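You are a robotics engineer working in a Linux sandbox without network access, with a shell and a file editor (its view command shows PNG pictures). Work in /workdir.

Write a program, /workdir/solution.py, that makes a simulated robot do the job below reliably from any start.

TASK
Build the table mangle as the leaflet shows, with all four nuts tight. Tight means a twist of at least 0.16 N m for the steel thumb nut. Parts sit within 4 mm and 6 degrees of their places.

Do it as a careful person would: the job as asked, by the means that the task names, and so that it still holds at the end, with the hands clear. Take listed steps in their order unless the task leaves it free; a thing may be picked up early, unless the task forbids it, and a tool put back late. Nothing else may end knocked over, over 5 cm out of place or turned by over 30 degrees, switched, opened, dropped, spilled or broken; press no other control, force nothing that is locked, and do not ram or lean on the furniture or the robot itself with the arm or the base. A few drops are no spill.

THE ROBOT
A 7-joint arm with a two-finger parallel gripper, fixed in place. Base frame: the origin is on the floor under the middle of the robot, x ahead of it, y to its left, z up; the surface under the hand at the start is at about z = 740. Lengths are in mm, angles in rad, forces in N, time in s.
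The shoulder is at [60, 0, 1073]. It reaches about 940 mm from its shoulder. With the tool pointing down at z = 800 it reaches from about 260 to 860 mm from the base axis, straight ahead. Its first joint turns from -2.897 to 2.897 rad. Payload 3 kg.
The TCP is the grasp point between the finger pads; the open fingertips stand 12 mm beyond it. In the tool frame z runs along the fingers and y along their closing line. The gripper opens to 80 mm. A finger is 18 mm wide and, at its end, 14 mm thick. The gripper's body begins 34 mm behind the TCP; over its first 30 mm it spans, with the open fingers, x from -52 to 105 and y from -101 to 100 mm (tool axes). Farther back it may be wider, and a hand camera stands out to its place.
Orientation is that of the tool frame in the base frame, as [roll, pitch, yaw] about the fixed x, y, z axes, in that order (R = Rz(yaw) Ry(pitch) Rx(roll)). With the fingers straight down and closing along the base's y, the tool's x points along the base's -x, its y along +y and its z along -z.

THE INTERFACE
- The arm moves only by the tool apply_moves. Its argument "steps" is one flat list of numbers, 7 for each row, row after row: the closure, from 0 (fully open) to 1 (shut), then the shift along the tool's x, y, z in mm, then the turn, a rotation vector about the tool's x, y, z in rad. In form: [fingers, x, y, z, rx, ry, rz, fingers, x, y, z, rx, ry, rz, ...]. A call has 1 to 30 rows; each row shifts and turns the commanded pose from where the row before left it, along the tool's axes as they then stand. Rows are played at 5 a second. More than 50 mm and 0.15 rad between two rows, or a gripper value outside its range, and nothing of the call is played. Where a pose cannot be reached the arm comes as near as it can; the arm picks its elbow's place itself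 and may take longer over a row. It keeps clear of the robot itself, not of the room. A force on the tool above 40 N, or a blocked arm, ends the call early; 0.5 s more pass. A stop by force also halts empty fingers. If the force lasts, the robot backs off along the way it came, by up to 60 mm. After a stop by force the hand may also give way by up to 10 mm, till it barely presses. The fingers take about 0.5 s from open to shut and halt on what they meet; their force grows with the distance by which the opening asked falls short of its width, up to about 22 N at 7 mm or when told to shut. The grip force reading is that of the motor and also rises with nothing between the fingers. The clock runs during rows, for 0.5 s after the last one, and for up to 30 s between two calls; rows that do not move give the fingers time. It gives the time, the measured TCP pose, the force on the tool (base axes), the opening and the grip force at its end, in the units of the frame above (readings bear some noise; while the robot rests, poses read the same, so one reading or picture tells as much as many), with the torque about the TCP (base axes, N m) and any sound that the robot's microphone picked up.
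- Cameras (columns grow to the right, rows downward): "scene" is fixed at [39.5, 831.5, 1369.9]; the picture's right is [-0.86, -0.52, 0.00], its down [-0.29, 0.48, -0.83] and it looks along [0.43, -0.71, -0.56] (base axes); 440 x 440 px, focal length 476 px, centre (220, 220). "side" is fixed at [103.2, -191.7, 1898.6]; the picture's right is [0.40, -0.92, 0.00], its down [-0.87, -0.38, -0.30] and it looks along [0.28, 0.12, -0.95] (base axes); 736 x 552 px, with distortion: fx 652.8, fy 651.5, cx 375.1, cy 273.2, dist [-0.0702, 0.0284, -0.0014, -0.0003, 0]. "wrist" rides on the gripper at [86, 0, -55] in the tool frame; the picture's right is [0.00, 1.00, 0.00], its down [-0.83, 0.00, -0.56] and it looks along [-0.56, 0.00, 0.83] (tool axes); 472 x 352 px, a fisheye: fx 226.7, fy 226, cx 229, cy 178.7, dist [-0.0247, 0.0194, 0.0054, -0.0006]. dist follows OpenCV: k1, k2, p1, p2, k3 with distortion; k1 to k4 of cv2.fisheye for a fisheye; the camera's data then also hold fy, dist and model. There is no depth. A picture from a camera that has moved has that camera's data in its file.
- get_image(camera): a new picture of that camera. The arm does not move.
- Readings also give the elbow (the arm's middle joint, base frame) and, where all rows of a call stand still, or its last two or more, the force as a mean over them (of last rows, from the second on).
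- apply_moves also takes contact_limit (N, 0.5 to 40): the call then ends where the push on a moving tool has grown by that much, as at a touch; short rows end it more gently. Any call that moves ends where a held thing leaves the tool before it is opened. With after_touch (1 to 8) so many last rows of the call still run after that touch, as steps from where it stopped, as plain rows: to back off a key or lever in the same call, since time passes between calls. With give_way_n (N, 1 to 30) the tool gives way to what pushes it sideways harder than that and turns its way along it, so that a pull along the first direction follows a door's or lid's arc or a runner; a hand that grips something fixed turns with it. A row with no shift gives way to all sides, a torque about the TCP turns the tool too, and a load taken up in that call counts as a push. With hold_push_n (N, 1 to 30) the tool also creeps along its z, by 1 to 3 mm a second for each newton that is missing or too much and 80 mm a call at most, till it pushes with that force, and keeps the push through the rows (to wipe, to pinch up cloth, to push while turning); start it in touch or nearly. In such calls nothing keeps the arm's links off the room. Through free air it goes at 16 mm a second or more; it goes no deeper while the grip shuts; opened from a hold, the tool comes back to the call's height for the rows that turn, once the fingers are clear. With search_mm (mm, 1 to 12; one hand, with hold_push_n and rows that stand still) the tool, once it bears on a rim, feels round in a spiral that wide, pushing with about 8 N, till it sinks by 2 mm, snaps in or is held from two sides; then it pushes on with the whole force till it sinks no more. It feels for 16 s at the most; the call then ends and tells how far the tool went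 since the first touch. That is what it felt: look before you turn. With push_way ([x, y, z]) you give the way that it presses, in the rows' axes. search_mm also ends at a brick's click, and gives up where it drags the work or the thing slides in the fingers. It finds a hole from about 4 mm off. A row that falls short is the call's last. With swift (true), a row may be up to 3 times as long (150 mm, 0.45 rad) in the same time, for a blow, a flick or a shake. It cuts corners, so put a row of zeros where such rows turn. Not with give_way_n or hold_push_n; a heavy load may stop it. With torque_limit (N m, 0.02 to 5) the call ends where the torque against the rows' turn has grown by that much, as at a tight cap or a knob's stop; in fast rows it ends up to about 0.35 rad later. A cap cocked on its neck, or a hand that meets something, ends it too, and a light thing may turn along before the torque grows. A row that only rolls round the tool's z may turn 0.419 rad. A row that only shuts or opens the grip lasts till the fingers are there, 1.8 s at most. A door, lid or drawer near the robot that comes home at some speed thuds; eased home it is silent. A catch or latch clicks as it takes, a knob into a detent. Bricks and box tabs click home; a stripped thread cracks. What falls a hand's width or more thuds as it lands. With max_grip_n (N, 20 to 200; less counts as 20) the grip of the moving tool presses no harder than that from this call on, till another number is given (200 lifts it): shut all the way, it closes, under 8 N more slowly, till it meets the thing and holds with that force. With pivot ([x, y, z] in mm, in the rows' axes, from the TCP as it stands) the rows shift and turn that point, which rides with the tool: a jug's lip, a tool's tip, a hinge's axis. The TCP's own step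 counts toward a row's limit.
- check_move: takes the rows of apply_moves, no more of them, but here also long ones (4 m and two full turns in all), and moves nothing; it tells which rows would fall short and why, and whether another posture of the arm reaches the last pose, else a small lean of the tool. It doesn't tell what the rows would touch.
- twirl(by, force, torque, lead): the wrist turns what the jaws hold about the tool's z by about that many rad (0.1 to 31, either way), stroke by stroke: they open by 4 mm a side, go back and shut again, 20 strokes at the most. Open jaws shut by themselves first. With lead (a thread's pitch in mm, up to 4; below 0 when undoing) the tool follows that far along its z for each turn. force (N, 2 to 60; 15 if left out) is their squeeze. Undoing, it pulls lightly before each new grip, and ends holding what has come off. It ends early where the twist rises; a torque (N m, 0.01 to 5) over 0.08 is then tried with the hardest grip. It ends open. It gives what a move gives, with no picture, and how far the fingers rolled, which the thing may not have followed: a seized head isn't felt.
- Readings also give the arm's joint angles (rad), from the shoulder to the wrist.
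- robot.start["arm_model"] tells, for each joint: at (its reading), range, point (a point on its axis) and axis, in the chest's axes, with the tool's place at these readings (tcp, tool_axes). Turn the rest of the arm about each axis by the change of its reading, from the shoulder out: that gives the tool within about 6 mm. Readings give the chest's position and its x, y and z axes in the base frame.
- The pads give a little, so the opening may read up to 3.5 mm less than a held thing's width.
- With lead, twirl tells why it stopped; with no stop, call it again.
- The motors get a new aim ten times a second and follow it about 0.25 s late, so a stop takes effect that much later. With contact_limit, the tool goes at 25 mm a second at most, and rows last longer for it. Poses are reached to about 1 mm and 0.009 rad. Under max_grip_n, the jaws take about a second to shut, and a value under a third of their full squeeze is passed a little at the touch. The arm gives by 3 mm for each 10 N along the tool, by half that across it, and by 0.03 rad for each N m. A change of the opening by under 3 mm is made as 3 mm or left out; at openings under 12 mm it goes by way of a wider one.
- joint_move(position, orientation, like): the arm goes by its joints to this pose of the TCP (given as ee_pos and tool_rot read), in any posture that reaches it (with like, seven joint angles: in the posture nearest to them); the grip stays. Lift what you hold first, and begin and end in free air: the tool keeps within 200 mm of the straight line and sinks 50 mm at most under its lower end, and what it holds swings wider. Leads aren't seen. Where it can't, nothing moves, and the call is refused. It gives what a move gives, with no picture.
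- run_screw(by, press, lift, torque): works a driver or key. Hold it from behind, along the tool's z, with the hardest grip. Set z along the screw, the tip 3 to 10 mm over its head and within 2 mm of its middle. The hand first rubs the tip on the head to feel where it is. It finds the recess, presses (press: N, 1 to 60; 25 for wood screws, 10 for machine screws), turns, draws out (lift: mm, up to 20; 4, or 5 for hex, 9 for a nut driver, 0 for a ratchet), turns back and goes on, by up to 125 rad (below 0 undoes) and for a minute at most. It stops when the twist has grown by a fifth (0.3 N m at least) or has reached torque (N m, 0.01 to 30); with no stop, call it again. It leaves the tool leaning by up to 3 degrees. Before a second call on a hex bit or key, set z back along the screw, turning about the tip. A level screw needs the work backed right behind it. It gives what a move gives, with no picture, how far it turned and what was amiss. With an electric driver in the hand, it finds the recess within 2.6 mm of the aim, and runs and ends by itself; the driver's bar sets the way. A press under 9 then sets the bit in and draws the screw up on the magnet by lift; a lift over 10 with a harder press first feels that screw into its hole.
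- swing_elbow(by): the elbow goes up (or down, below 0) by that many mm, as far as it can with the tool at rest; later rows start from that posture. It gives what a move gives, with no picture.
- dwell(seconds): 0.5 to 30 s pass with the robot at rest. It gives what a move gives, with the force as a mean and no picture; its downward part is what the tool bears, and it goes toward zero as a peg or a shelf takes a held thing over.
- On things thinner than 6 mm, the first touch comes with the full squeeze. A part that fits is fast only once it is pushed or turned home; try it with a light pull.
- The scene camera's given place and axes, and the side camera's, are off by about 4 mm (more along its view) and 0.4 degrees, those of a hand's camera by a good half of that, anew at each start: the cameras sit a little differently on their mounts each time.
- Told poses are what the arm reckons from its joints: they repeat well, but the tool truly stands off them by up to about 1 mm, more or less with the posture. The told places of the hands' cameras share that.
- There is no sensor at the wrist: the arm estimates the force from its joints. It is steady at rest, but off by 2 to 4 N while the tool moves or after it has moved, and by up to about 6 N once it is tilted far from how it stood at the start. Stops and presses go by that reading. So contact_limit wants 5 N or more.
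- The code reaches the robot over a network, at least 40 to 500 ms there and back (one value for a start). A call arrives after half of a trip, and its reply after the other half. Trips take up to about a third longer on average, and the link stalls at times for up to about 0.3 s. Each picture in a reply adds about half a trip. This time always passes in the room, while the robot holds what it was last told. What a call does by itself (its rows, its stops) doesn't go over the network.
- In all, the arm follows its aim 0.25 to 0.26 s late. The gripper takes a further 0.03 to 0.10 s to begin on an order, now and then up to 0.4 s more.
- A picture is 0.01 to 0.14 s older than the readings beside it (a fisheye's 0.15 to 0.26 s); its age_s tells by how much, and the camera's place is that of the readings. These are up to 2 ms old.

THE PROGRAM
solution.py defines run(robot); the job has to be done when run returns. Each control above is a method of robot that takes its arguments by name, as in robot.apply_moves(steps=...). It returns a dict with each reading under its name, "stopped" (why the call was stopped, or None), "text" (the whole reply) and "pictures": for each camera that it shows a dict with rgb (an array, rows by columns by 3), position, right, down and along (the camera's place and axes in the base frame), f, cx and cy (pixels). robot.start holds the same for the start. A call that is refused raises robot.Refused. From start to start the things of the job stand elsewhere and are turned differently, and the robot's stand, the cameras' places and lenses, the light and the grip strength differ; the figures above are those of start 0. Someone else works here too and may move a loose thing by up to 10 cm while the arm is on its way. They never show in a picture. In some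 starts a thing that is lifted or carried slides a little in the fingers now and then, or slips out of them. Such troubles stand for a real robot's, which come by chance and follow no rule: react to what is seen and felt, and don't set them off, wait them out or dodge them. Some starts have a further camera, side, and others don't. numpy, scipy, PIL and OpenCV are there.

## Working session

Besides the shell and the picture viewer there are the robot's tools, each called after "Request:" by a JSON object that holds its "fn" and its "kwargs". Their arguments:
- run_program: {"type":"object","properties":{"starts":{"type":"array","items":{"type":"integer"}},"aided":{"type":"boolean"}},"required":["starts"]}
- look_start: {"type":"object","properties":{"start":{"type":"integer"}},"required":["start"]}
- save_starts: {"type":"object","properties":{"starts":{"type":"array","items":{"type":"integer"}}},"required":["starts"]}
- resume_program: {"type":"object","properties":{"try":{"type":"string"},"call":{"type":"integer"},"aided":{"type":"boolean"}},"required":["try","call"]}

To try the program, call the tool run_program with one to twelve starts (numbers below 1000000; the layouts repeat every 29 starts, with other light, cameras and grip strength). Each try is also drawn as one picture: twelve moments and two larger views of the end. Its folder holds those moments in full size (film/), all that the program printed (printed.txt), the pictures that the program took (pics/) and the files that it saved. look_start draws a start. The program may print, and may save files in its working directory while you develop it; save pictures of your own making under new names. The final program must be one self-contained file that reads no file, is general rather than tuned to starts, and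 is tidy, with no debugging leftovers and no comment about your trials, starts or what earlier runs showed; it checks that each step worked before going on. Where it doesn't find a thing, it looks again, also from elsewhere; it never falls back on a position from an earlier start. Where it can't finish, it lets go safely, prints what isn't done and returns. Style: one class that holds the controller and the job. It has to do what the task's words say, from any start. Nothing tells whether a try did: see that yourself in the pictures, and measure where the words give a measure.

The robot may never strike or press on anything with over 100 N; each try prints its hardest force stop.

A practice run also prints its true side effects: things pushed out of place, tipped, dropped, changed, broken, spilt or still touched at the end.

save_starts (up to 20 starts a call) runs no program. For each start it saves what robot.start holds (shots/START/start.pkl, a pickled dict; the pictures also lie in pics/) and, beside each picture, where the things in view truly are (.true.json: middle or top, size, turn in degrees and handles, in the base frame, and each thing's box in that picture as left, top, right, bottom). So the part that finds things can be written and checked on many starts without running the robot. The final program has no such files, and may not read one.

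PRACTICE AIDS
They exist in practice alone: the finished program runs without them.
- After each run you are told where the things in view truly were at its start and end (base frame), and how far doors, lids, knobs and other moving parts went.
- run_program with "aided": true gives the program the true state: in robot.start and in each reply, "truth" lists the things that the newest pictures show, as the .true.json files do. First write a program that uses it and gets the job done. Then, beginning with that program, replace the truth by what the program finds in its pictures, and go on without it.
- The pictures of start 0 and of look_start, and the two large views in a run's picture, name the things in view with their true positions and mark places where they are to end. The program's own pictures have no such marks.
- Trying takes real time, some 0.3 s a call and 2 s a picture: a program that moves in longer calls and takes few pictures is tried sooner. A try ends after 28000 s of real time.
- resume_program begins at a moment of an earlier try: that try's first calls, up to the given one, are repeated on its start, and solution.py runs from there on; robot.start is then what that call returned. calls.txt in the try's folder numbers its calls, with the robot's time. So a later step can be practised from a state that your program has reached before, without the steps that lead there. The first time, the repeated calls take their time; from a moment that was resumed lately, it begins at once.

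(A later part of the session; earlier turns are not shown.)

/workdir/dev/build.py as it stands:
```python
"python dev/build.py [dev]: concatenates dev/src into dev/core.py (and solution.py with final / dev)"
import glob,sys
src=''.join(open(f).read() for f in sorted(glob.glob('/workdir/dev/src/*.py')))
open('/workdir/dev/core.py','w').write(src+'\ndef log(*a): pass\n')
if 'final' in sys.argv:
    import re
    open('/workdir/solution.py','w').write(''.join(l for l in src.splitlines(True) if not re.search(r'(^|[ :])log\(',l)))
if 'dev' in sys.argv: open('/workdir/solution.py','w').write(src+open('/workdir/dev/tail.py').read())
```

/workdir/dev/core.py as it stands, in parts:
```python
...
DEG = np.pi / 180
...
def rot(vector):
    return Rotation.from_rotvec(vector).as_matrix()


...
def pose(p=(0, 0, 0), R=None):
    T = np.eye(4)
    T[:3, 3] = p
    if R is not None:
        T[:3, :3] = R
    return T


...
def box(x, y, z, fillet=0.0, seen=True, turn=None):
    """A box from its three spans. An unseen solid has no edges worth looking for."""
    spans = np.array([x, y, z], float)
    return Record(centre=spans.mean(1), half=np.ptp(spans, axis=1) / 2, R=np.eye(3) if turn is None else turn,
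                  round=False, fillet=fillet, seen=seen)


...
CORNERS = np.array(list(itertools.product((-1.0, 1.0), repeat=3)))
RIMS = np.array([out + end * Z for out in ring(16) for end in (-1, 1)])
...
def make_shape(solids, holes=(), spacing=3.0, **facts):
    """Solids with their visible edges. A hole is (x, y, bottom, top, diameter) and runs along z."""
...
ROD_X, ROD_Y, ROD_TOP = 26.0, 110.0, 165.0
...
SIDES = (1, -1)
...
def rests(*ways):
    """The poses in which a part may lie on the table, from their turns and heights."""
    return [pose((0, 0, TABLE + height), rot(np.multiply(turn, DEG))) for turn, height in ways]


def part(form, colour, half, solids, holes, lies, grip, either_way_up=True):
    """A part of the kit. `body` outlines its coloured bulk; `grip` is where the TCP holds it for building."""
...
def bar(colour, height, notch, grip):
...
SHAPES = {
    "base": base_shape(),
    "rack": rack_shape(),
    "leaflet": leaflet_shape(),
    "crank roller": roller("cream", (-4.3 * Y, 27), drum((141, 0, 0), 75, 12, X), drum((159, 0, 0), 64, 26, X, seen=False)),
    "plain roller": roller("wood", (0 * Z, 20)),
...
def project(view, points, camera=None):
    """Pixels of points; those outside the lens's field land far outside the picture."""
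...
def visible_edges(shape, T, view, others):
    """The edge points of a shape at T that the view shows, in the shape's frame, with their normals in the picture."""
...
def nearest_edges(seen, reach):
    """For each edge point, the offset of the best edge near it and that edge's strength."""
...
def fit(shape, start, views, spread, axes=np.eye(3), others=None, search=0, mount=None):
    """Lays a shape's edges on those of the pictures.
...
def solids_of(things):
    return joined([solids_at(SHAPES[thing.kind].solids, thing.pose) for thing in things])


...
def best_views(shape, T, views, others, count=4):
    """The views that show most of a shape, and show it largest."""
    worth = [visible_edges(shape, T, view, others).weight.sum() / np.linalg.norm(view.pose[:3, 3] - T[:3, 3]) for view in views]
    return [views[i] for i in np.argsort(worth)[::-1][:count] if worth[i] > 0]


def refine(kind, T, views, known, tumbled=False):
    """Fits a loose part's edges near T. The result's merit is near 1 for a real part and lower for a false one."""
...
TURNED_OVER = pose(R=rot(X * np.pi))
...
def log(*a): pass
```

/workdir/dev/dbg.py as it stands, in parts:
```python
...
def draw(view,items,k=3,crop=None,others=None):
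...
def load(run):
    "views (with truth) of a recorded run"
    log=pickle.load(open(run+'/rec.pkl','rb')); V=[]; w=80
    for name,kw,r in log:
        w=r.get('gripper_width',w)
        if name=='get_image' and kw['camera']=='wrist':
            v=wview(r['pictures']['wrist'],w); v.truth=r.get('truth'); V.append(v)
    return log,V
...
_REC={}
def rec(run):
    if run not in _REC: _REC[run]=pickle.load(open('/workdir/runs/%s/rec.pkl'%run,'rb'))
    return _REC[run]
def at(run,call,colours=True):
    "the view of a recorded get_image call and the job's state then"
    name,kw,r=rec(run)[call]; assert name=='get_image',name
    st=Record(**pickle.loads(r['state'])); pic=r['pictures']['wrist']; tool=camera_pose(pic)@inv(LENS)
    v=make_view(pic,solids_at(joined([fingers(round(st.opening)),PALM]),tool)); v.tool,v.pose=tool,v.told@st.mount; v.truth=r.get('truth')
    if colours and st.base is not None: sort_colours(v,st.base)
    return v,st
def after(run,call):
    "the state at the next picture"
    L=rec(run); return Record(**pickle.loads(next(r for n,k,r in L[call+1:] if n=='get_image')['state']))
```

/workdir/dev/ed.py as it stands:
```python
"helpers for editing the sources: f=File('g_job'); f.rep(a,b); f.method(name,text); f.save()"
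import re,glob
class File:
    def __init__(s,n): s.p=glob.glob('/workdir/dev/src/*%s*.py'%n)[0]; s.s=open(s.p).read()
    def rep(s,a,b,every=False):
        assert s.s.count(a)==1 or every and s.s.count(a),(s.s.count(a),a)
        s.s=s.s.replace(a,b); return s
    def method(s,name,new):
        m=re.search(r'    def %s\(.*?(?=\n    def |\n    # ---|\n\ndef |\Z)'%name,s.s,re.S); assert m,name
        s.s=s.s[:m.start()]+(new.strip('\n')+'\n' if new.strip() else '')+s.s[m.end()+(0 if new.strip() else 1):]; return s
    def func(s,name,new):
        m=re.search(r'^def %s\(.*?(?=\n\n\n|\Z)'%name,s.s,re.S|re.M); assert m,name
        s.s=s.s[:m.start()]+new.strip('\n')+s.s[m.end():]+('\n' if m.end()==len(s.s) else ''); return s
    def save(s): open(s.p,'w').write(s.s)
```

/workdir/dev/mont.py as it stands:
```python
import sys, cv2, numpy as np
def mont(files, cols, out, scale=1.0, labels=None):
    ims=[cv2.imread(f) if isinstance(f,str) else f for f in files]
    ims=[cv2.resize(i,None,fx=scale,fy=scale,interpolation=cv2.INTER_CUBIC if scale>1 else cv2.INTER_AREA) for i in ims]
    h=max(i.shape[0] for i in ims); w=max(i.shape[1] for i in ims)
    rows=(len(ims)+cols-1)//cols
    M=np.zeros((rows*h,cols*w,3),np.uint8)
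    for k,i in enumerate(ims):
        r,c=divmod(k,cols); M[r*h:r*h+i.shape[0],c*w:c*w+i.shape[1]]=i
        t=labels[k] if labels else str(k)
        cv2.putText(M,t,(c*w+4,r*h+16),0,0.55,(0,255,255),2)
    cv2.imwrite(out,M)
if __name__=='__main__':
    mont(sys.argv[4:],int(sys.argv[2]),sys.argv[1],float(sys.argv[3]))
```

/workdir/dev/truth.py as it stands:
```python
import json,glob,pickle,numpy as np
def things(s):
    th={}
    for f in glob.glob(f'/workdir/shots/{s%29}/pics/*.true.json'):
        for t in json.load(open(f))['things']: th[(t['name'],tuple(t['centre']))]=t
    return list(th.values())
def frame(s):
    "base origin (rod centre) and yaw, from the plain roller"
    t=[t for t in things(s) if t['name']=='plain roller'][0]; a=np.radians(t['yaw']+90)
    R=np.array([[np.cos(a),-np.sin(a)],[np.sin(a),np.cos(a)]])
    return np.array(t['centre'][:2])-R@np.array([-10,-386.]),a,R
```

View /workdir/dev/o.png

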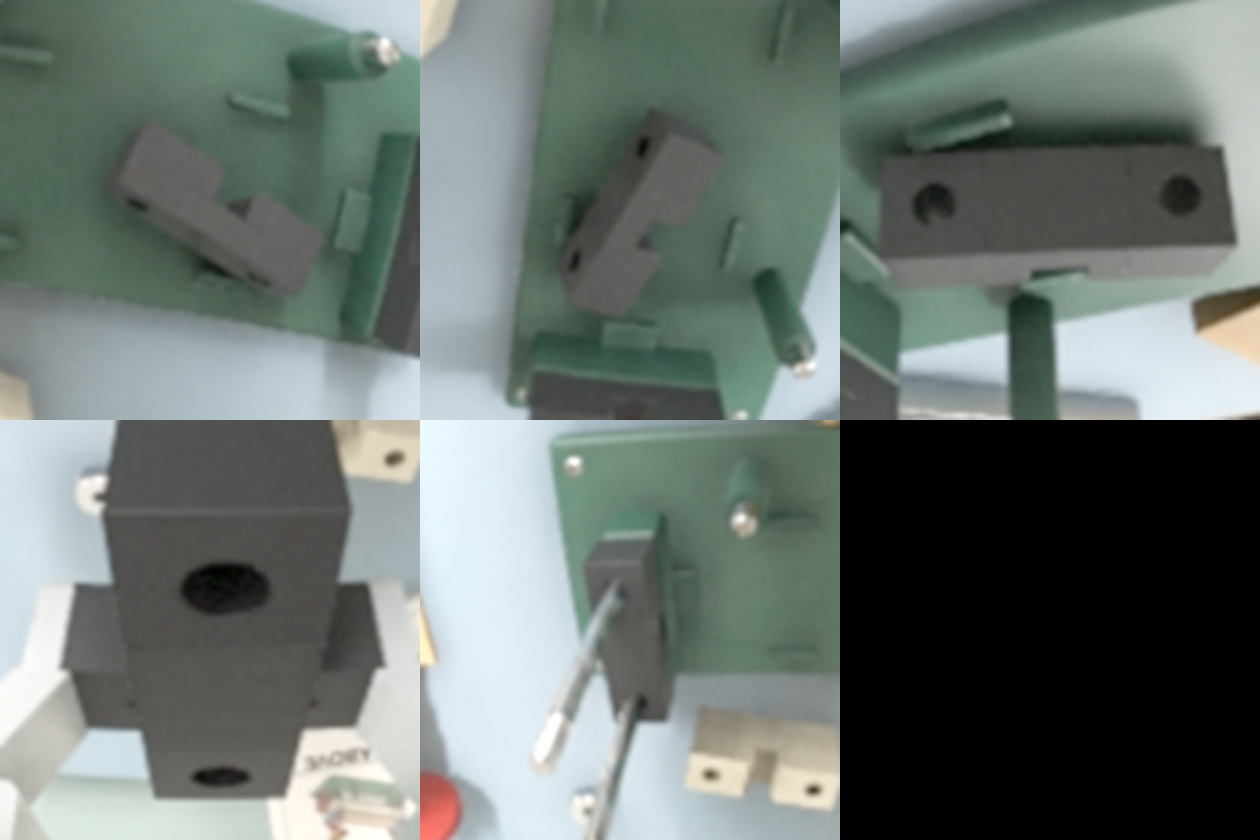

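```bash
cd /workdir; cat > dev/t53.py <<'E'
from dbg import *
import re
ims=[]
for d in sorted(glob.glob('/workdir/runs/020*')+glob.glob('/workdir/runs/022*')):
    run=os.path.basename(d); kind=None
    try: rec(run)
    except Exception as e: print(run,e); continue
    for l in open(d+'/log.txt'):
        m=re.match(r'\[(\d+)\] TAKE (\w+ \w+)',l)
        if m: kind=m.group(2); first=True
        m=re.match(r'\[(\d+)\] +(hover|hold)',l)
        if m and kind=='black bearing':
            c=int(m.group(1))
            try: v,st=at(run,c)
            except Exception as e: continue
            sh=SHAPES[kind]
            if m.group(2)=='hover':
                ts=[t for t in st.loose if t.kind==kind]
                if not ts: continue
                T=min(ts,key=lambda t:np.linalg.norm(t.pose[:3,3]-v.tool[:3,3])).pose
                r=refine(kind,T,[v],st.fixed)
            else:
                r=fit(sh,v.tool@st.held.pose,[v],(2,.6,2,.004,.05,.004),v.tool[:3,:3],search=8)
            if r.score<0.4: continue
            s=visible_edges(sh,r.pose,v,None); off,stg=nearest_edges(s,1.5)
            n=(np.abs(s.points[:,0])<8.5)&(s.points[:,2]>-0.5)
            r2=fit(sh,r.pose@TURNED_OVER,[v],(1,1,.5,.01,.01,.01))
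            # brightness of wall vs top
            print(run,c,m.group(2),'%.2f flipped %.2f notch n%d %.2f'%(r.score,r2.score,n.sum(),(stg*np.exp(-.5*(off/.8)**2))[n].mean() if n.any() else -1), 'z %.2f'%r.pose[2,2])
            if m.group(2)=='hover' and len(ims)<23 or (run,c)==('022_start309',148):
                p=project(v,r.pose[:3,3]); x,y=np.clip(p-75,0,(472-150,352-150)).astype(int)
                ims.append(cv2.resize(np.clip((v.rgb[y:y+150,x:x+150]/255)**0.55*300,0,255).astype(np.uint8)[...,::-1],None,fx=2,fy=2,interpolation=cv2.INTER_CUBIC))
    _=__import__('dbg')._REC.clear()
while len(ims)%6: ims.append(0*ims[0])
cv2.imwrite('/workdir/dev/o.png',np.vstack([np.hstack(ims[i:i+6]) for i in range(0,len(ims),6)]))
E
python dev/t53.py
```

```text
020_start0 78 hover 0.84 flipped 0.83 notch n30 0.72 z 1.00
020_start0 86 hold 0.72 flipped 0.76 notch n16 0.50 z 1.00
020_start0 102 hover 0.84 flipped 0.86 notch n30 0.68 z 1.00
020_start0 110 hold 0.78 flipped 0.81 notch n16 0.53 z 1.00
020_start15 77 hover 0.80 flipped 0.86 notch n28 0.63 z 1.00
020_start15 85 hold 0.76 flipped 0.79 notch n16 0.65 z 1.00
020_start15 99 hover 0.84 flipped 0.85 notch n28 0.75 z 1.00
020_start15 108 hold 0.77 flipped 0.82 notch n16 0.55 z 1.00
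020_start27 106 hover 0.82 flipped 0.84 notch n30 0.66 z 1.00
020_start27 114 hold 0.75 flipped 0.79 notch n16 0.47 z 1.00
020_start27 128 hover 0.82 flipped 0.81 notch n30 0.79 z 1.00
020_start27 137 hold 0.81 flipped 0.85 notch n16 0.56 z 1.00
020_start3 58 hover 0.83 flipped 0.86 notch n30 0.65 z 1.00
020_start3 78 hover 0.78 flipped 0.83 notch n28 0.58 z 1.00
020_start3 86 hold 0.74 flipped 0.77 notch n20 0.53 z 1.00
020_start3 100 hover 0.83 flipped 0.82 notch n28 0.80 z 1.00
020_start3 108 hold 0.76 flipped 0.82 notch n20 0.49 z 1.00
020_start6 75 hover 0.82 flipped 0.82 notch n42 0.29 z 1.00
020_start6 108 hover 0.83 flipped 0.83 notch n30 0.74 z 1.00
020_start6 128 hover 0.81 flipped 0.86 notch n30 0.65 z 1.00
020_start6 137 hold 0.76 flipped 0.75 notch n16 0.67 z 1.00
020_start6 153 hover 0.80 flipped 0.83 notch n28 0.69 z 1.00
020_start6 162 hold 0.80 flipped 0.85 notch n16 0.52 z 1.00
022_start300 132 hover 0.81 flipped 0.81 notch n28 0.73 z 1.00
022_start300 141 hold 0.77 flipped 0.81 notch n16 0.55 z 1.00
022_start300 155 hover 0.78 flipped 0.80 notch n30 0.63 z 1.00
022_start300 163 hold 0.79 flipped 0.83 notch n16 0.55 z 1.00
022_start301 58 hover 0.83 flipped 0.83 notch n28 0.72 z 1.00
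022_start301 66 hold 0.76 flipped 0.79 notch n16 0.55 z 1.00
022_start301 79 hover 0.86 flipped 0.82 notch n42 0.30 z 1.00
022_start301 95 hover 0.83 flipped 0.83 notch n28 0.66 z 1.00
022_start301 103 hold 0.77 flipped 0.82 notch n16 0.55 z 1.00
022_start303 79 hover 0.79 flipped 0.81 notch n28 0.68 z 1.00
022_start303 87 hold 0.79 flipped 0.81 notch n16 0.56 z 1.00
022_start303 101 hover 0.83 flipped 0.85 notch n28 0.67 z 1.00
022_start303 109 hold 0.75 flipped 0.79 notch n16 0.59 z 1.00
022_start306 61 hover 0.81 flipped 0.83 notch n30 0.61 z 1.00
022_start306 71 hold 0.72 flipped 0.74 notch n16 0.46 z 1.00
022_start306 85 hover 0.80 flipped 0.82 notch n32 0.66 z 1.00
022_start306 99 hover 0.78 flipped 0.86 notch n30 0.60 z 1.00
022_start306 108 hold 0.76 flipped 0.80 notch n16 0.54 z 1.00
022_start308 93 hover 0.82 flipped 0.82 notch n28 0.73 z 1.00
022_start308 101 hold 0.76 flipped 0.78 notch n16 0.53 z 1.00
022_start308 132 hover 0.85 flipped 0.83 notch n42 0.38 z 1.00
022_start308 151 hover 0.80 flipped 0.84 notch n28 0.69 z 1.00
022_start308 159 hold 0.77 flipped 0.80 notch n16 0.55 z 1.00
022_start309 72 hover 0.80 flipped 0.81 notch n28 0.64 z 1.00
022_start309 80 hold 0.71 flipped 0.72 notch n20 0.48 z 1.00
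022_start309 94 hover 0.67 flipped 0.78 notch n42 0.27 z 1.00
022_start309 111 hover 0.81 flipped 0.82 notch n28 0.70 z 1.00
022_start309 129 hover 0.55 flipped 0.70 notch n38 0.13 z 0.27
022_start309 148 hover 0.72 flipped 0.86 notch n28 0.14 z 1.00
022_start309 156 hold 0.65 flipped 0.78 notch n19 0.01 z 1.00
022_start310 82 hover 0.82 flipped 0.82 notch n30 0.61 z 1.00
022_start310 91 hold 0.78 flipped 0.80 notch n16 0.50 z 1.00
022_start310 105 hover 0.84 flipped 0.83 notch n30 0.74 z 1.00
022_start310 113 hold 0.75 flipped 0.79 notch n16 0.49 z 1.00
022_start311 122 hover 0.79 flipped 0.81 notch n30 0.73 z 1.00
022_start311 131 hold 0.72 flipped 0.72 notch n16 0.56 z 1.00
022_start311 147 hover 0.85 flipped 0.88 notch n28 0.77 z 1.00
022_start311 162 hover 0.78 flipped 0.80 notch n30 0.78 z 1.00
022_start311 172 hold 0.74 flipped 0.76 notch n16 0.64 z 1.00
022_start312 125 hover 0.76 flipped 0.72 notch n30 0.77 z 1.00
022_start312 133 hold 0.73 flipped 0.74 notch n16 0.60 z 1.00
022_start312 150 hover 0.77 flipped 0.84 notch n34 0.51 z 1.00
022_start312 164 hover 0.81 flipped 0.82 notch n30 0.67 z 1.00
022_start312 172 hold 0.77 flipped 0.81 notch n16 0.55 z 1.00
022_start314 61 hover 0.82 flipped 0.83 notch n30 0.71 z 1.00
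022_start314 71 hold 0.78 flipped 0.78 notch n17 0.63 z 1.00
022_start314 85 hover 0.79 flipped 0.85 notch n28 0.61 z 1.00
022_start314 95 hold 0.75 flipped 0.76 notch n19 0.65 z 1.00
022_start315 80 hover 0.82 flipped 0.82 notch n30 0.71 z 1.00
022_start315 89 hold 0.70 flipped 0.72 notch n16 0.55 z 1.00
022_start315 102 hover 0.87 flipped 0.85 notch n42 0.29 z 1.00
022_start315 120 hover 0.82 flipped 0.82 notch n28 0.74 z 1.00
022_start315 129 hold 0.80 flipped 0.83 notch n16 0.55 z 1.00
022_start318 61 hover 0.81 flipped 0.82 notch n30 0.69 z 1.00
022_start318 69 hold 0.74 flipped 0.76 notch n16 0.55 z 1.00
022_start318 83 hover 0.83 flipped 0.84 notch n30 0.71 z 1.00
022_start318 93 hold 0.77 flipped 0.80 notch n16 0.50 z 1.00
```

View /workdir/dev/o.png

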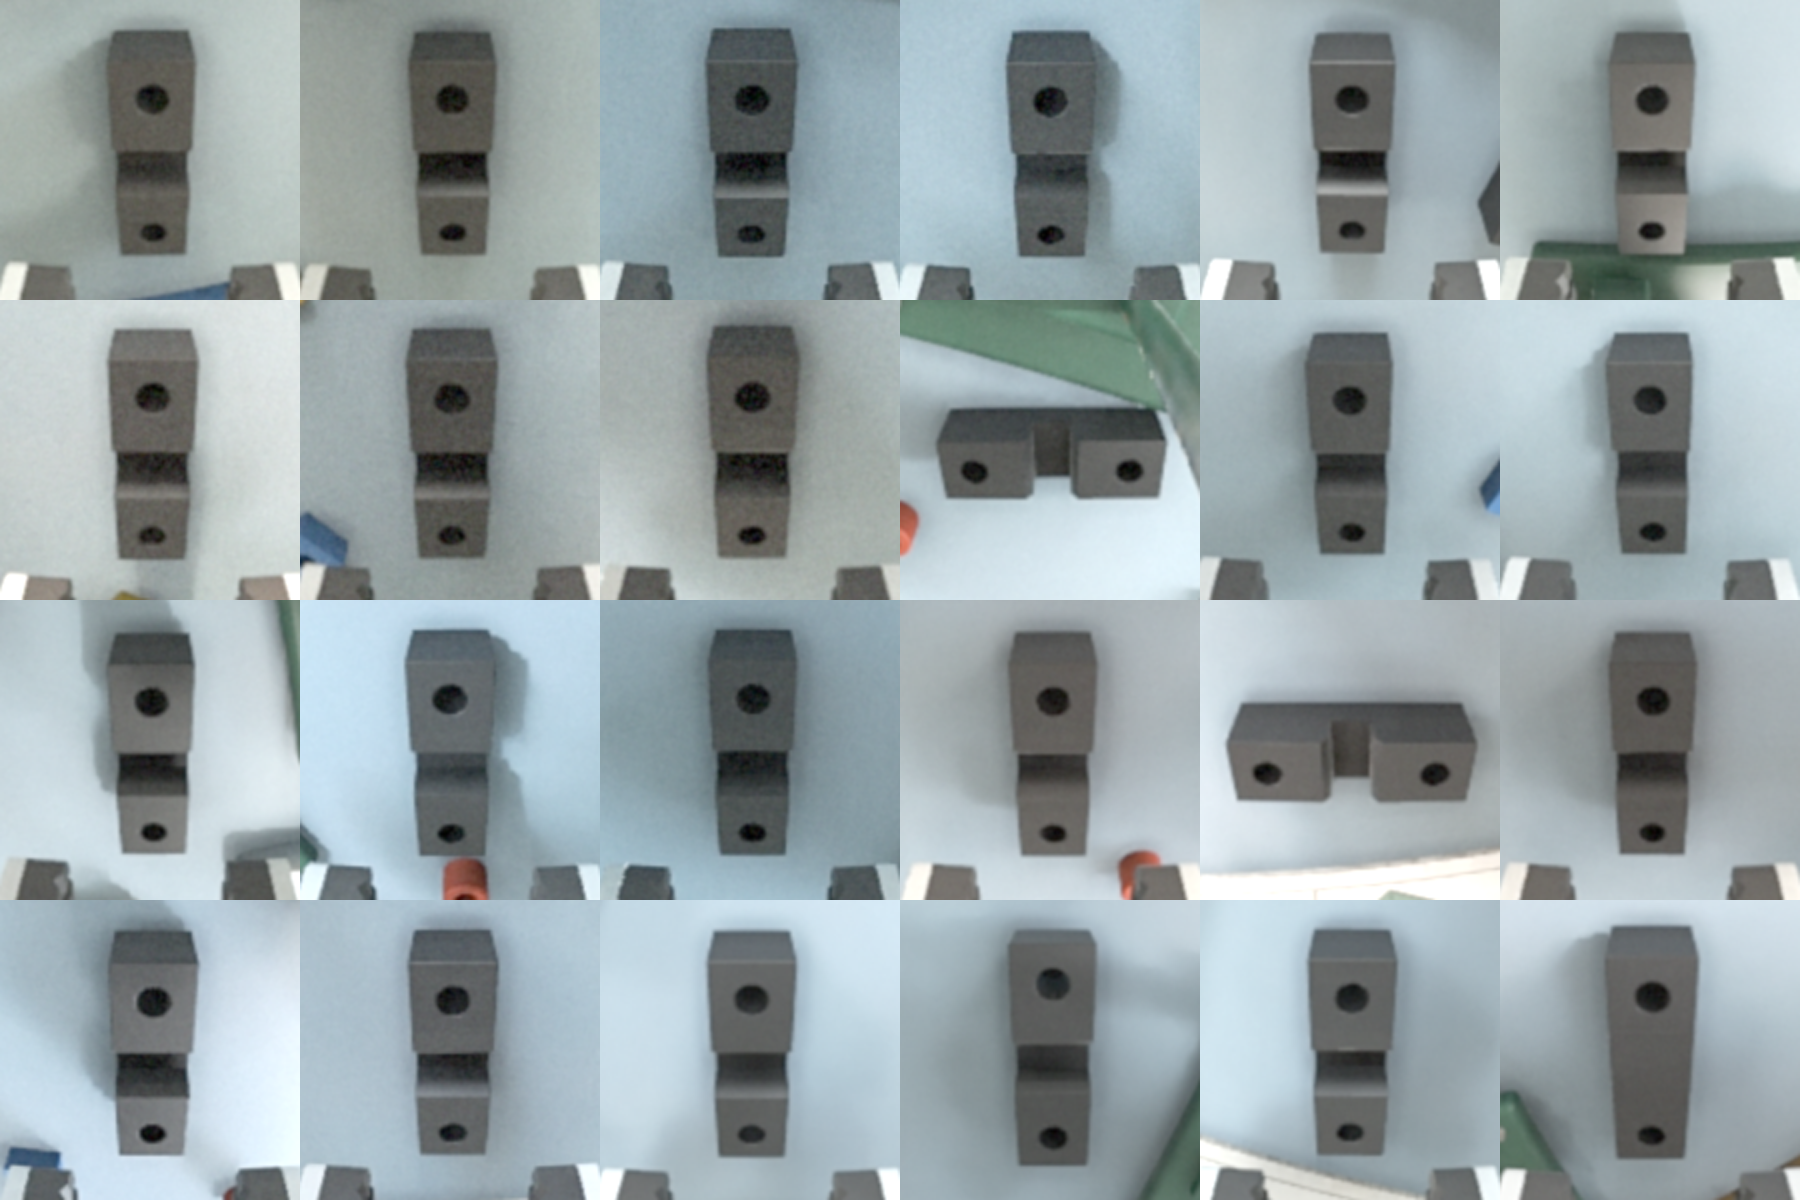

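```bash
cd /workdir; cat > dev/t54.py <<'E'
from dbg import *
import re, dbg
items={'black bearing':[], 'cream bearing':[]}
for d in sorted(glob.glob('/workdir/runs/020*')+glob.glob('/workdir/runs/022*')):
    run=os.path.basename(d); kind=None
    try: rec(run)
    except Exception as e: print(run,e); continue
    for l in open(d+'/log.txt'):
        m=re.match(r'\[(\d+)\] TAKE (\w+ \w+)',l)
        if m: kind=m.group(2)
        m=re.match(r'\[(\d+)\] +(hover)',l)
        if m and kind in items:
            c=int(m.group(1))
            v,st=at(run,c)
            ts=[t for t in st.loose if t.kind==kind]
            if not ts: continue
            t=min(ts,key=lambda t:np.linalg.norm(t.pose[:3,3]-v.tool[:3,3]))
            r=refine(kind,t.pose,[v],st.fixed,t.tumbled)
            v.shades={}
            if r.score>.4: items[kind].append((run,c,v,r.pose,st.fixed,t.tumbled))
    dbg._REC.clear()
pickle.dump(items,open('/workdir/dev/bars.pkl','wb'))
ims=[]
for kind in items:
    for run,c,v,T,fixed,tb in items[kind]:
        if abs(T[:3,0]@v.tool[:3,1])>.7 and len(ims)<12:
            ims.append(draw(v,[(SHAPES[kind],T)],k=4,crop=150))
print(len(ims))
while len(ims)%3: ims.append(0*ims[0])
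cv2.imwrite('/workdir/dev/o.png',np.vstack([np.hstack(ims[i:i+3]) for i in range(0,len(ims),3)]))
E
python dev/t54.py
```

```text
8
```

View /workdir/dev/o.png

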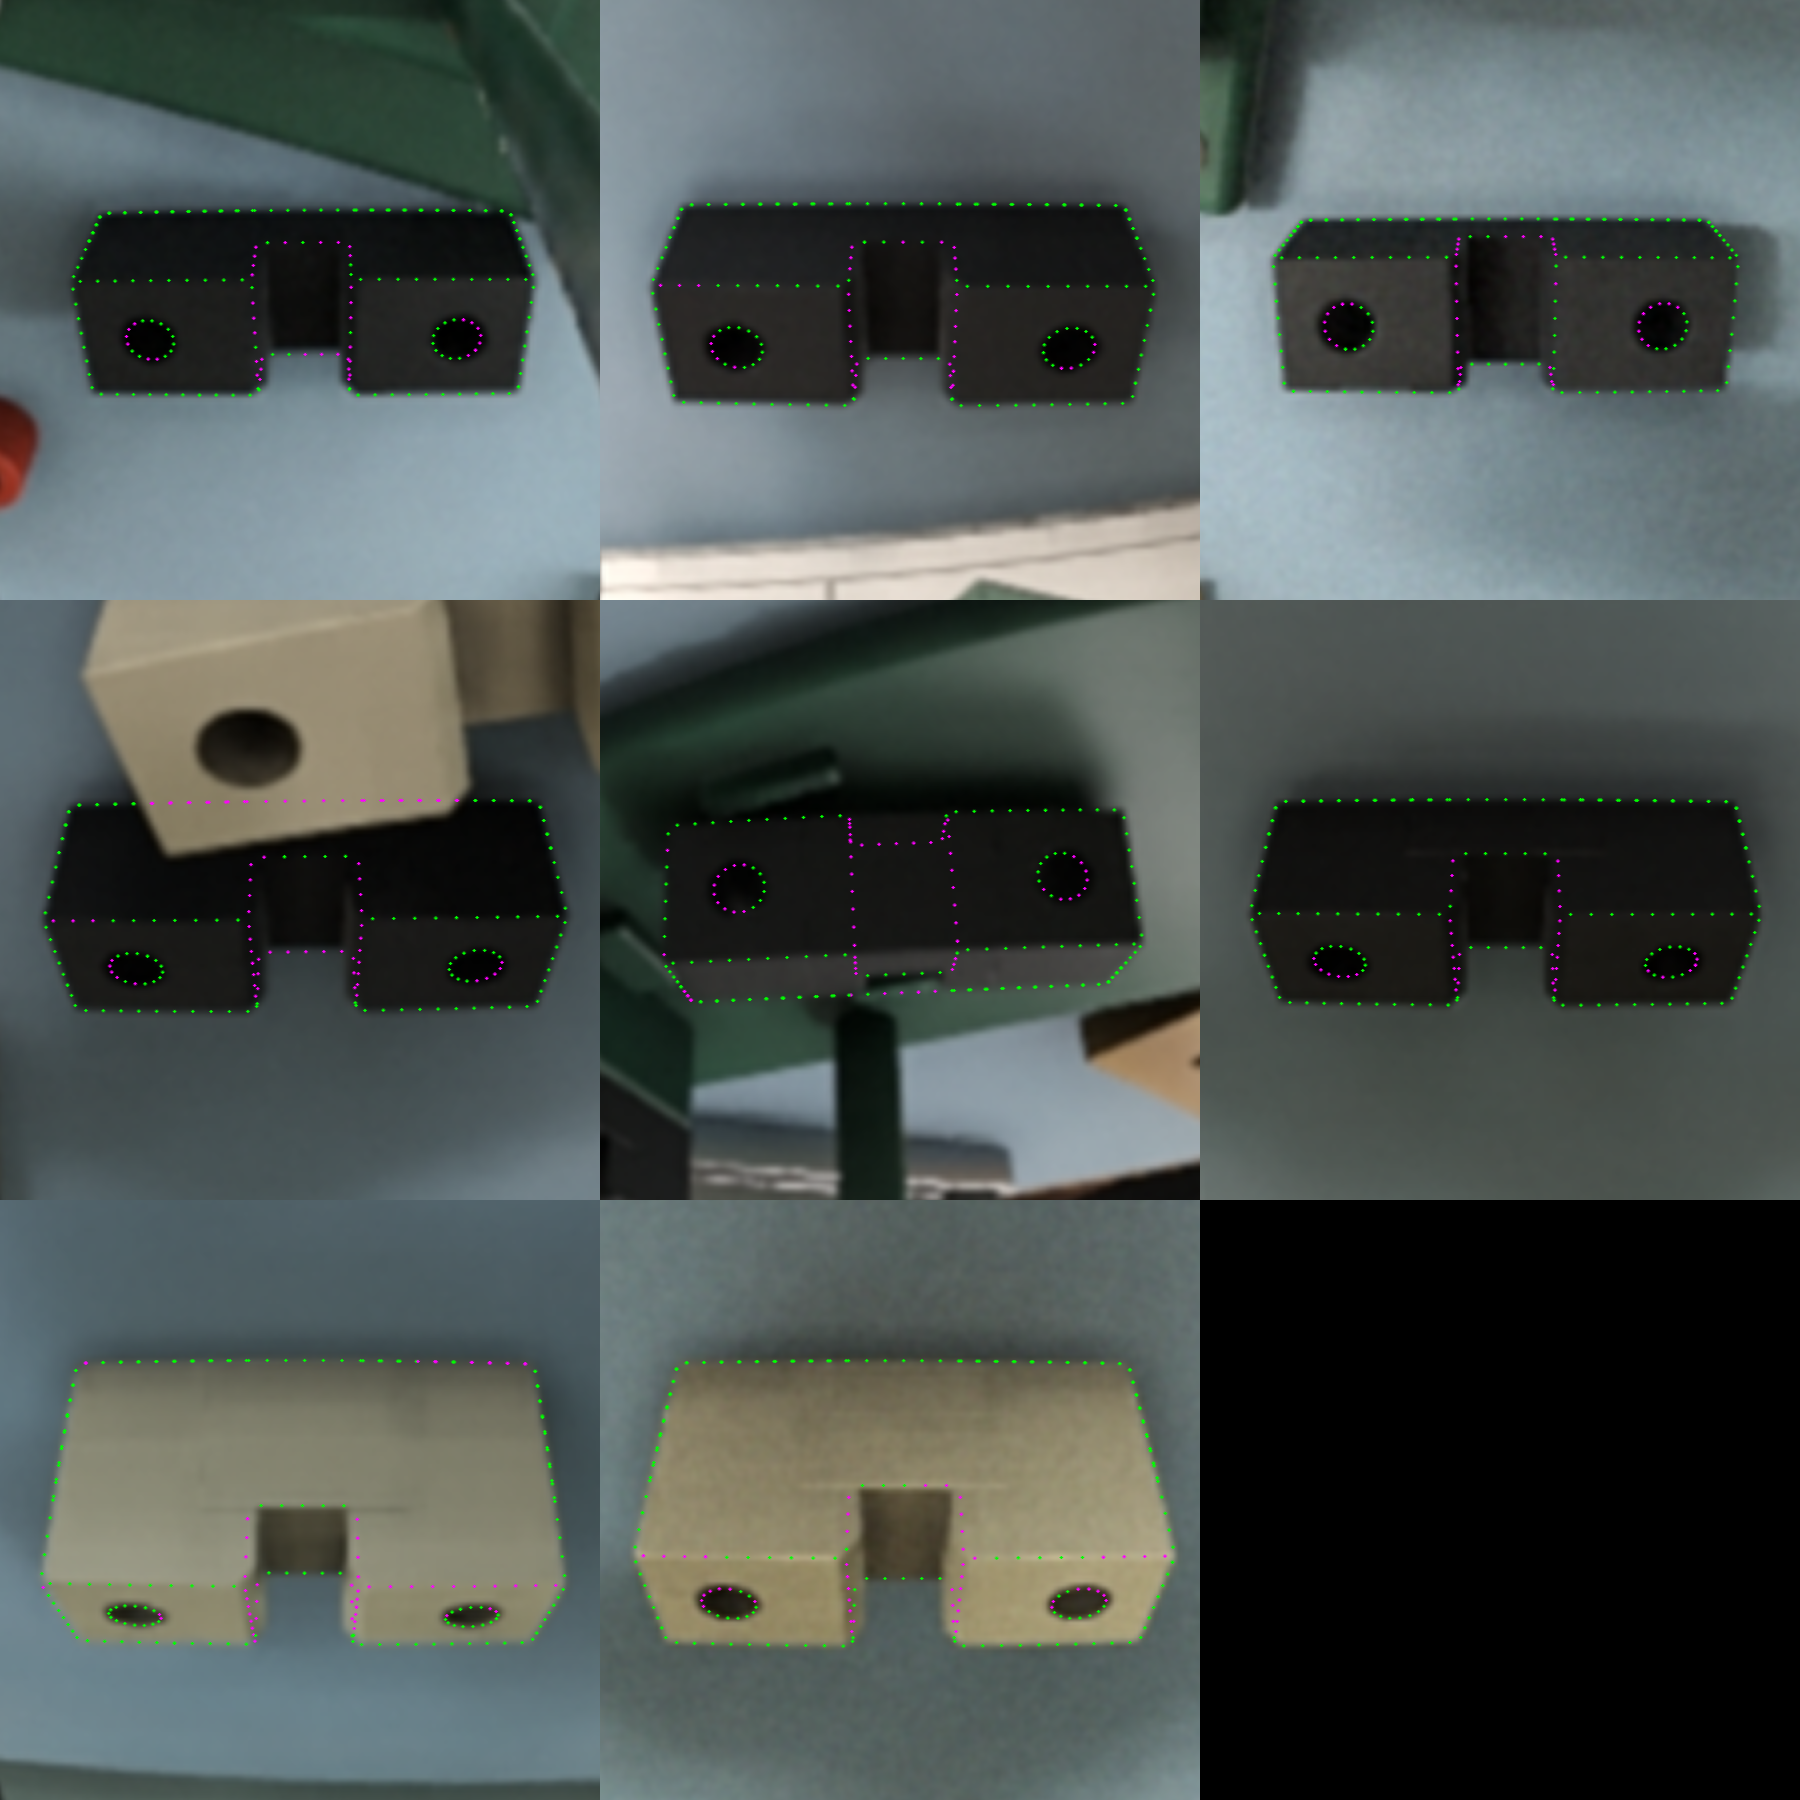

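```bash
cd /workdir; cat > dev/t55.py <<'E'
from dbg import *
items=pickle.load(open('/workdir/dev/bars.pkl','rb'))
def mk(colour,height,notch,grip,var,hole):
    top=height/2
    solids=[box((-38,38),(-12,12),(-top,top-notch))]
    if var[1]: 
        solids+=[box((s*var[0],s*38),(-12,12),(-top,top-var[2])) for s in SIDES]+[box((s*var[1],s*38),(-12,12),(-top,top)) for s in SIDES]
    else: solids+=[box((s*var[0],s*38),(-12,12),(-top,top)) for s in SIDES]
    return part('bar',colour,(38,12,top),solids,[(x,0,-top,top,hole) for x in (-26,26)],[(0*Z,top)],Z*(grip-top),False)
for var,hole in (((8,0,0),8.2),((6.6,0,0),8.2),((6.6,0,0),8.8),((7.2,0,0),8.8),((6.5,8.5,2),8.8)):
  for kind,args in (('black bearing',('black',24,12,18)),('cream bearing',('cream',40,13,26))):
    sh=mk(*args,var,hole); out=[]; bad=[]; sc=[]
    for run,c,v,T,fixed,tb in items[kind]:
        rs=[fit(sh,T@pose(R=rot(X*a*DEG)),[v],(1,1,.5,.01,.01,.01)) for a in ((0,180,90,270) if kind[0]=='b' else (0,180))]
        w=np.array([r.count*(r.score-0.35) for r in rs]); m=w[0]-w[1:].max()
        (bad if run=='022_start309' and c in(129,148) else out).append(m); sc.append(rs[0].score)
    print(var,hole,kind,'score %.3f'%np.mean(sc),'margins',np.sort(out)[:5],np.median(out).round(1),'flipped',np.array(bad))
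E
python dev/t55.py
```

```text
(8, 0, 0) 8.2 black bearing score 0.815 margins [-26.32 -22.1  -17.7  -16.4  -15.96] -10.8 flipped [-27.23 -27.91]
(8, 0, 0) 8.2 cream bearing score 0.790 margins [-23.09 -21.52 -21.25 -20.44 -20.19] -17.3 flipped []
(6.6, 0, 0) 8.2 black bearing score 0.774 margins [-22.08 -20.35 -20.19 -19.58 -19.01] -16.6 flipped [-30.23 -28.03]
(6.6, 0, 0) 8.2 cream bearing score 0.747 margins [-26.68 -25.91 -25.54 -25.25 -25.22] -21.6 flipped []
(6.6, 0, 0) 8.8 black bearing score 0.828 margins [-21.35 -19.97 -19.92 -19.22 -19.02] -16.5 flipped [-29.99 -27.79]
(6.6, 0, 0) 8.8 cream bearing score 0.805 margins [-26.27 -26.04 -25.38 -25.2  -25.15] -21.1 flipped []
(7.2, 0, 0) 8.8 black bearing score 0.839 margins [-24.88 -20.41 -19.64 -18.29 -18.28] -15.7 flipped [-29.46 -27.48]
(7.2, 0, 0) 8.8 cream bearing score 0.809 margins [-26.72 -26.09 -25.51 -25.41 -25.17] -20.6 flipped []
(6.5, 8.5, 2) 8.8 black bearing score 0.861 margins [-49.36 -40.37 -33.81 -29.08 -28.4 ] -23.6 flipped [-49.06 -47.81]
(6.5, 8.5, 2) 8.8 cream bearing score 0.838 margins [-39.95 -38.91 -38.65 -38.31 -37.85] -28.4 flipped []
```

```bash
cd /workdir; cat > dev/t55.py <<'E'
from dbg import *
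items=pickle.load(open('/workdir/dev/bars.pkl','rb'))
def mk(colour,height,notch,grip,var,hole):
    top=height/2
    solids=[box((-var[0],var[0]),(-12,12),(-top,top-notch))]
    if var[1]: 
        solids+=[box((s*var[0],s*var[1]),(-12,12),(-top,top-var[2])) for s in SIDES]+[box((s*var[1],s*38),(-12,12),(-top,top)) for s in SIDES]
    else: solids+=[box((s*var[0],s*38),(-12,12),(-top,top)) for s in SIDES]
    return part('bar',colour,(38,12,top),solids,[(x,0,-top,top,hole) for x in (-26,26)],[(0*Z,top)],Z*(grip-top),False)
for var,hole in (((8,0,0),8.8),((6.5,8.5,2),8.8),((6.5,8.5,2),9.2),((6.5,8.2,2.5),8.8),((6.5,8.2,1.5),8.8)):
  for kind,args in (('black bearing',('black',24,12,18)),('cream bearing',('cream',40,13,26))):
    sh=mk(*args,var,hole); out=[]; bad=[]; sc=[]
    for run,c,v,T,fixed,tb in items[kind]:
        rs=[fit(sh,T@pose(R=rot(X*a*DEG)),[v],(1,1,.5,.01,.01,.01)) for a in ((0,180,90,270) if kind[0]=='b' else (0,180))]
        w=np.array([r.count*(r.score-0.35) for r in rs]); m=w[0]-w[1:].max()
        (bad if run=='022_start309' and c in(129,148) else out).append(m); sc.append(rs[0].score)
    print(var,hole,kind,'score %.3f'%np.mean(sc),'margins',np.sort(out)[:5],np.median(out).round(1),'flipped',np.array(bad))
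E
python dev/t55.py
```

```text
(8, 0, 0) 8.8 black bearing score 0.861 margins [0.64 5.28 5.41 5.67 6.2 ] 8.5 flipped [-9.55 -9.98]
(8, 0, 0) 8.8 cream bearing score 0.844 margins [1.   1.07 2.64 2.69 3.52] 5.1 flipped []
(6.5, 8.5, 2) 8.8 black bearing score 0.848 margins [ 5.26 10.76 11.44 11.65 11.76] 14.1 flipped [-16.57 -11.75]
(6.5, 8.5, 2) 8.8 cream bearing score 0.845 margins [6.45 8.44 8.63 8.84 9.09] 11.7 flipped []
(6.5, 8.5, 2) 9.2 black bearing score 0.865 margins [ 5.72 10.69 11.66 11.73 11.81] 14.2 flipped [-16.61 -11.49]
(6.5, 8.5, 2) 9.2 cream bearing score 0.859 margins [6.37 8.4  8.52 8.63 8.79] 11.9 flipped []
(6.5, 8.2, 2.5) 8.8 black bearing score 0.857 margins [ 3.96  8.51 10.51 10.72 10.88] 12.8 flipped [-16.36 -10.17]
(6.5, 8.2, 2.5) 8.8 cream bearing score 0.845 margins [6.05 6.49 6.72 6.78 6.84] 9.4 flipped []
(6.5, 8.2, 1.5) 8.8 black bearing score 0.843 margins [6.08 8.37 8.88 8.88 9.11] 10.7 flipped [-13.73  -9.29]
(6.5, 8.2, 1.5) 8.8 cream bearing score 0.837 margins [4.18 4.24 4.45 4.92 5.65] 7.7 flipped []
```

```bash
cd /workdir; cp -r dev/src dev/bak/src022; cat > dev/p1.py <<'E'
import sys; sys.path.insert(0,'/workdir/dev')
from ed import File
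f=File('b_models')
f.func('part','''def part(form, colour, half, solids, holes, lies, grip, either_way_up=True, lookalikes=()):
    """A part of the kit. `body` outlines its coloured bulk; `grip` is where the TCP holds it for building.

    `lookalikes` are the turns about its length that leave its outline as it is, but not the part."""
    body = {"collar": RIMS, "roller": RIMS[:, ::-1]}.get(form, CORNERS) * half
    if colour == "steel":  # steel flanks and rims only mirror the table
        body = body[body[:, 2] > 0] - (form == "pan") * np.sign(body[body[:, 2] > 0]) * (2.5, 2.5, 0)
    return make_shape(solids, holes, 2.0 if form == "collar" else 3.0, form=form, colour=colour, half=np.array(half, float),
                      body=body, rests=rests(*lies), grip=np.array(grip, float), either_way_up=either_way_up,
                      lookalikes=[pose(R=rot(X * turn * DEG)) for turn in lookalikes])
''')
f.func('bar','''def bar(colour, height, notch, grip):
    top = height / 2
    steps = [((-38, 38), top)]
    lies, lookalikes = [(0 * Z, top), (90 * X, 12)], ()
    if notch:
        steps = [((-6.5, 6.5), top - notch)]
        steps += [(side * np.array(span), z) for side in SIDES for span, z in (((6.5, 8.5), top - 2), ((8.5, 38), top))]
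        lies, lookalikes = lies + [(90 * Y, 38)], (90, 180, 270) if top == 12 else (180,)
    solids = [box(span, (-12, 12), (-top, z)) for span, z in steps]
    holes = [(x, 0, -top, top, 9.2) for x in (-ROD_X, ROD_X)]
    return part("bar", colour, (38, 12, top), solids, holes, lies, Z * (grip - top), not notch, lookalikes)
''')
f.save()
f=File('d_detect')
f.rep('''    result = fit(shape, T, best_views(shape, T, views, others), spread, others=others, search=5)
''','''    chosen = best_views(shape, T, views, others)
    result = fit(shape, T, chosen, spread, others=others, search=5)
    fits = [result] + [fit(shape, result.pose @ turn, chosen, spread, others=others) for turn in shape.lookalikes]
    result = max(fits, key=lambda one: one.count * (one.score - 0.35) + 2 * (one is result))
''')
f.rep('''        two_ways = kind == "crank roller" or not shape.either_way_up and abs(rest[2, 1]) > 0.9
''','')
f.rep("[:1 + two_ways]]",'[:1 + (kind == "crank roller")]]')
f.save()
E
python dev/p1.py; cat > dev/t56.py <<'E'
from dbg import *
import re, dbg
# survey views: margins of upright against lookalikes; hole size on flat bars
for d in sorted(glob.glob('/workdir/runs/022*')):
    run=os.path.basename(d); L=rec(run)
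    c1=int(next(re.match(r'\[(\d+)\]',l).group(1) for l in open(d+'/log.txt') if 'leaflet' in l)); c2=int(next(re.match(r'\[(\d+)\]',l).group(1) for l in open(d+'/log.txt') if 'STEP 0' in l))
    V=[at(run,c)[0] for c in range(c1+1,c2+1) if L[c][0]=='get_image']; st=after(run,c2); out=[]
    for t in st.loose:
        if 'bearing' in t.kind:
            sh=SHAPES[t.kind]; others=solids_of([o for o in st.fixed+st.loose if o is not t]); ch=best_views(sh,t.pose,V,others)
            rs=[fit(sh,t.pose@A,ch,(3,3,.5,0,0,.06),others=others) for A in [np.eye(4)]+sh.lookalikes]
            w=np.array([r.count*(r.score-.35) for r in rs]); out.append(w[0]-w[1:].max())
    print(run,len(V),np.array(out)); dbg._REC.clear()
E
python dev/t56.py
```

```text
022_start300 24 [43.77 44.16 36.6  33.56]
022_start301 8 [31.04 22.18 40.86 38.48]
022_start303 8 [45.56 33.16 34.37 33.16]
022_start306 8 [43.47 34.24 22.21 26.27]
022_start308 8 [40.53 29.53 35.39 28.23]
022_start309 8 [42.65 22.22 43.28 36.31]
022_start310 16 [53.11 33.65 36.9  24.88]
022_start311 24 [43.   53.14 47.92 45.13]
022_start312 24 [41.56 31.7  23.46 33.86]
022_start314 8 [33.93 29.3  33.29 22.3 ]
022_start315 8 [17.58 22.92 44.86 24.45]
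022_start318 8 [41.18 34.78 39.36 33.41]
```

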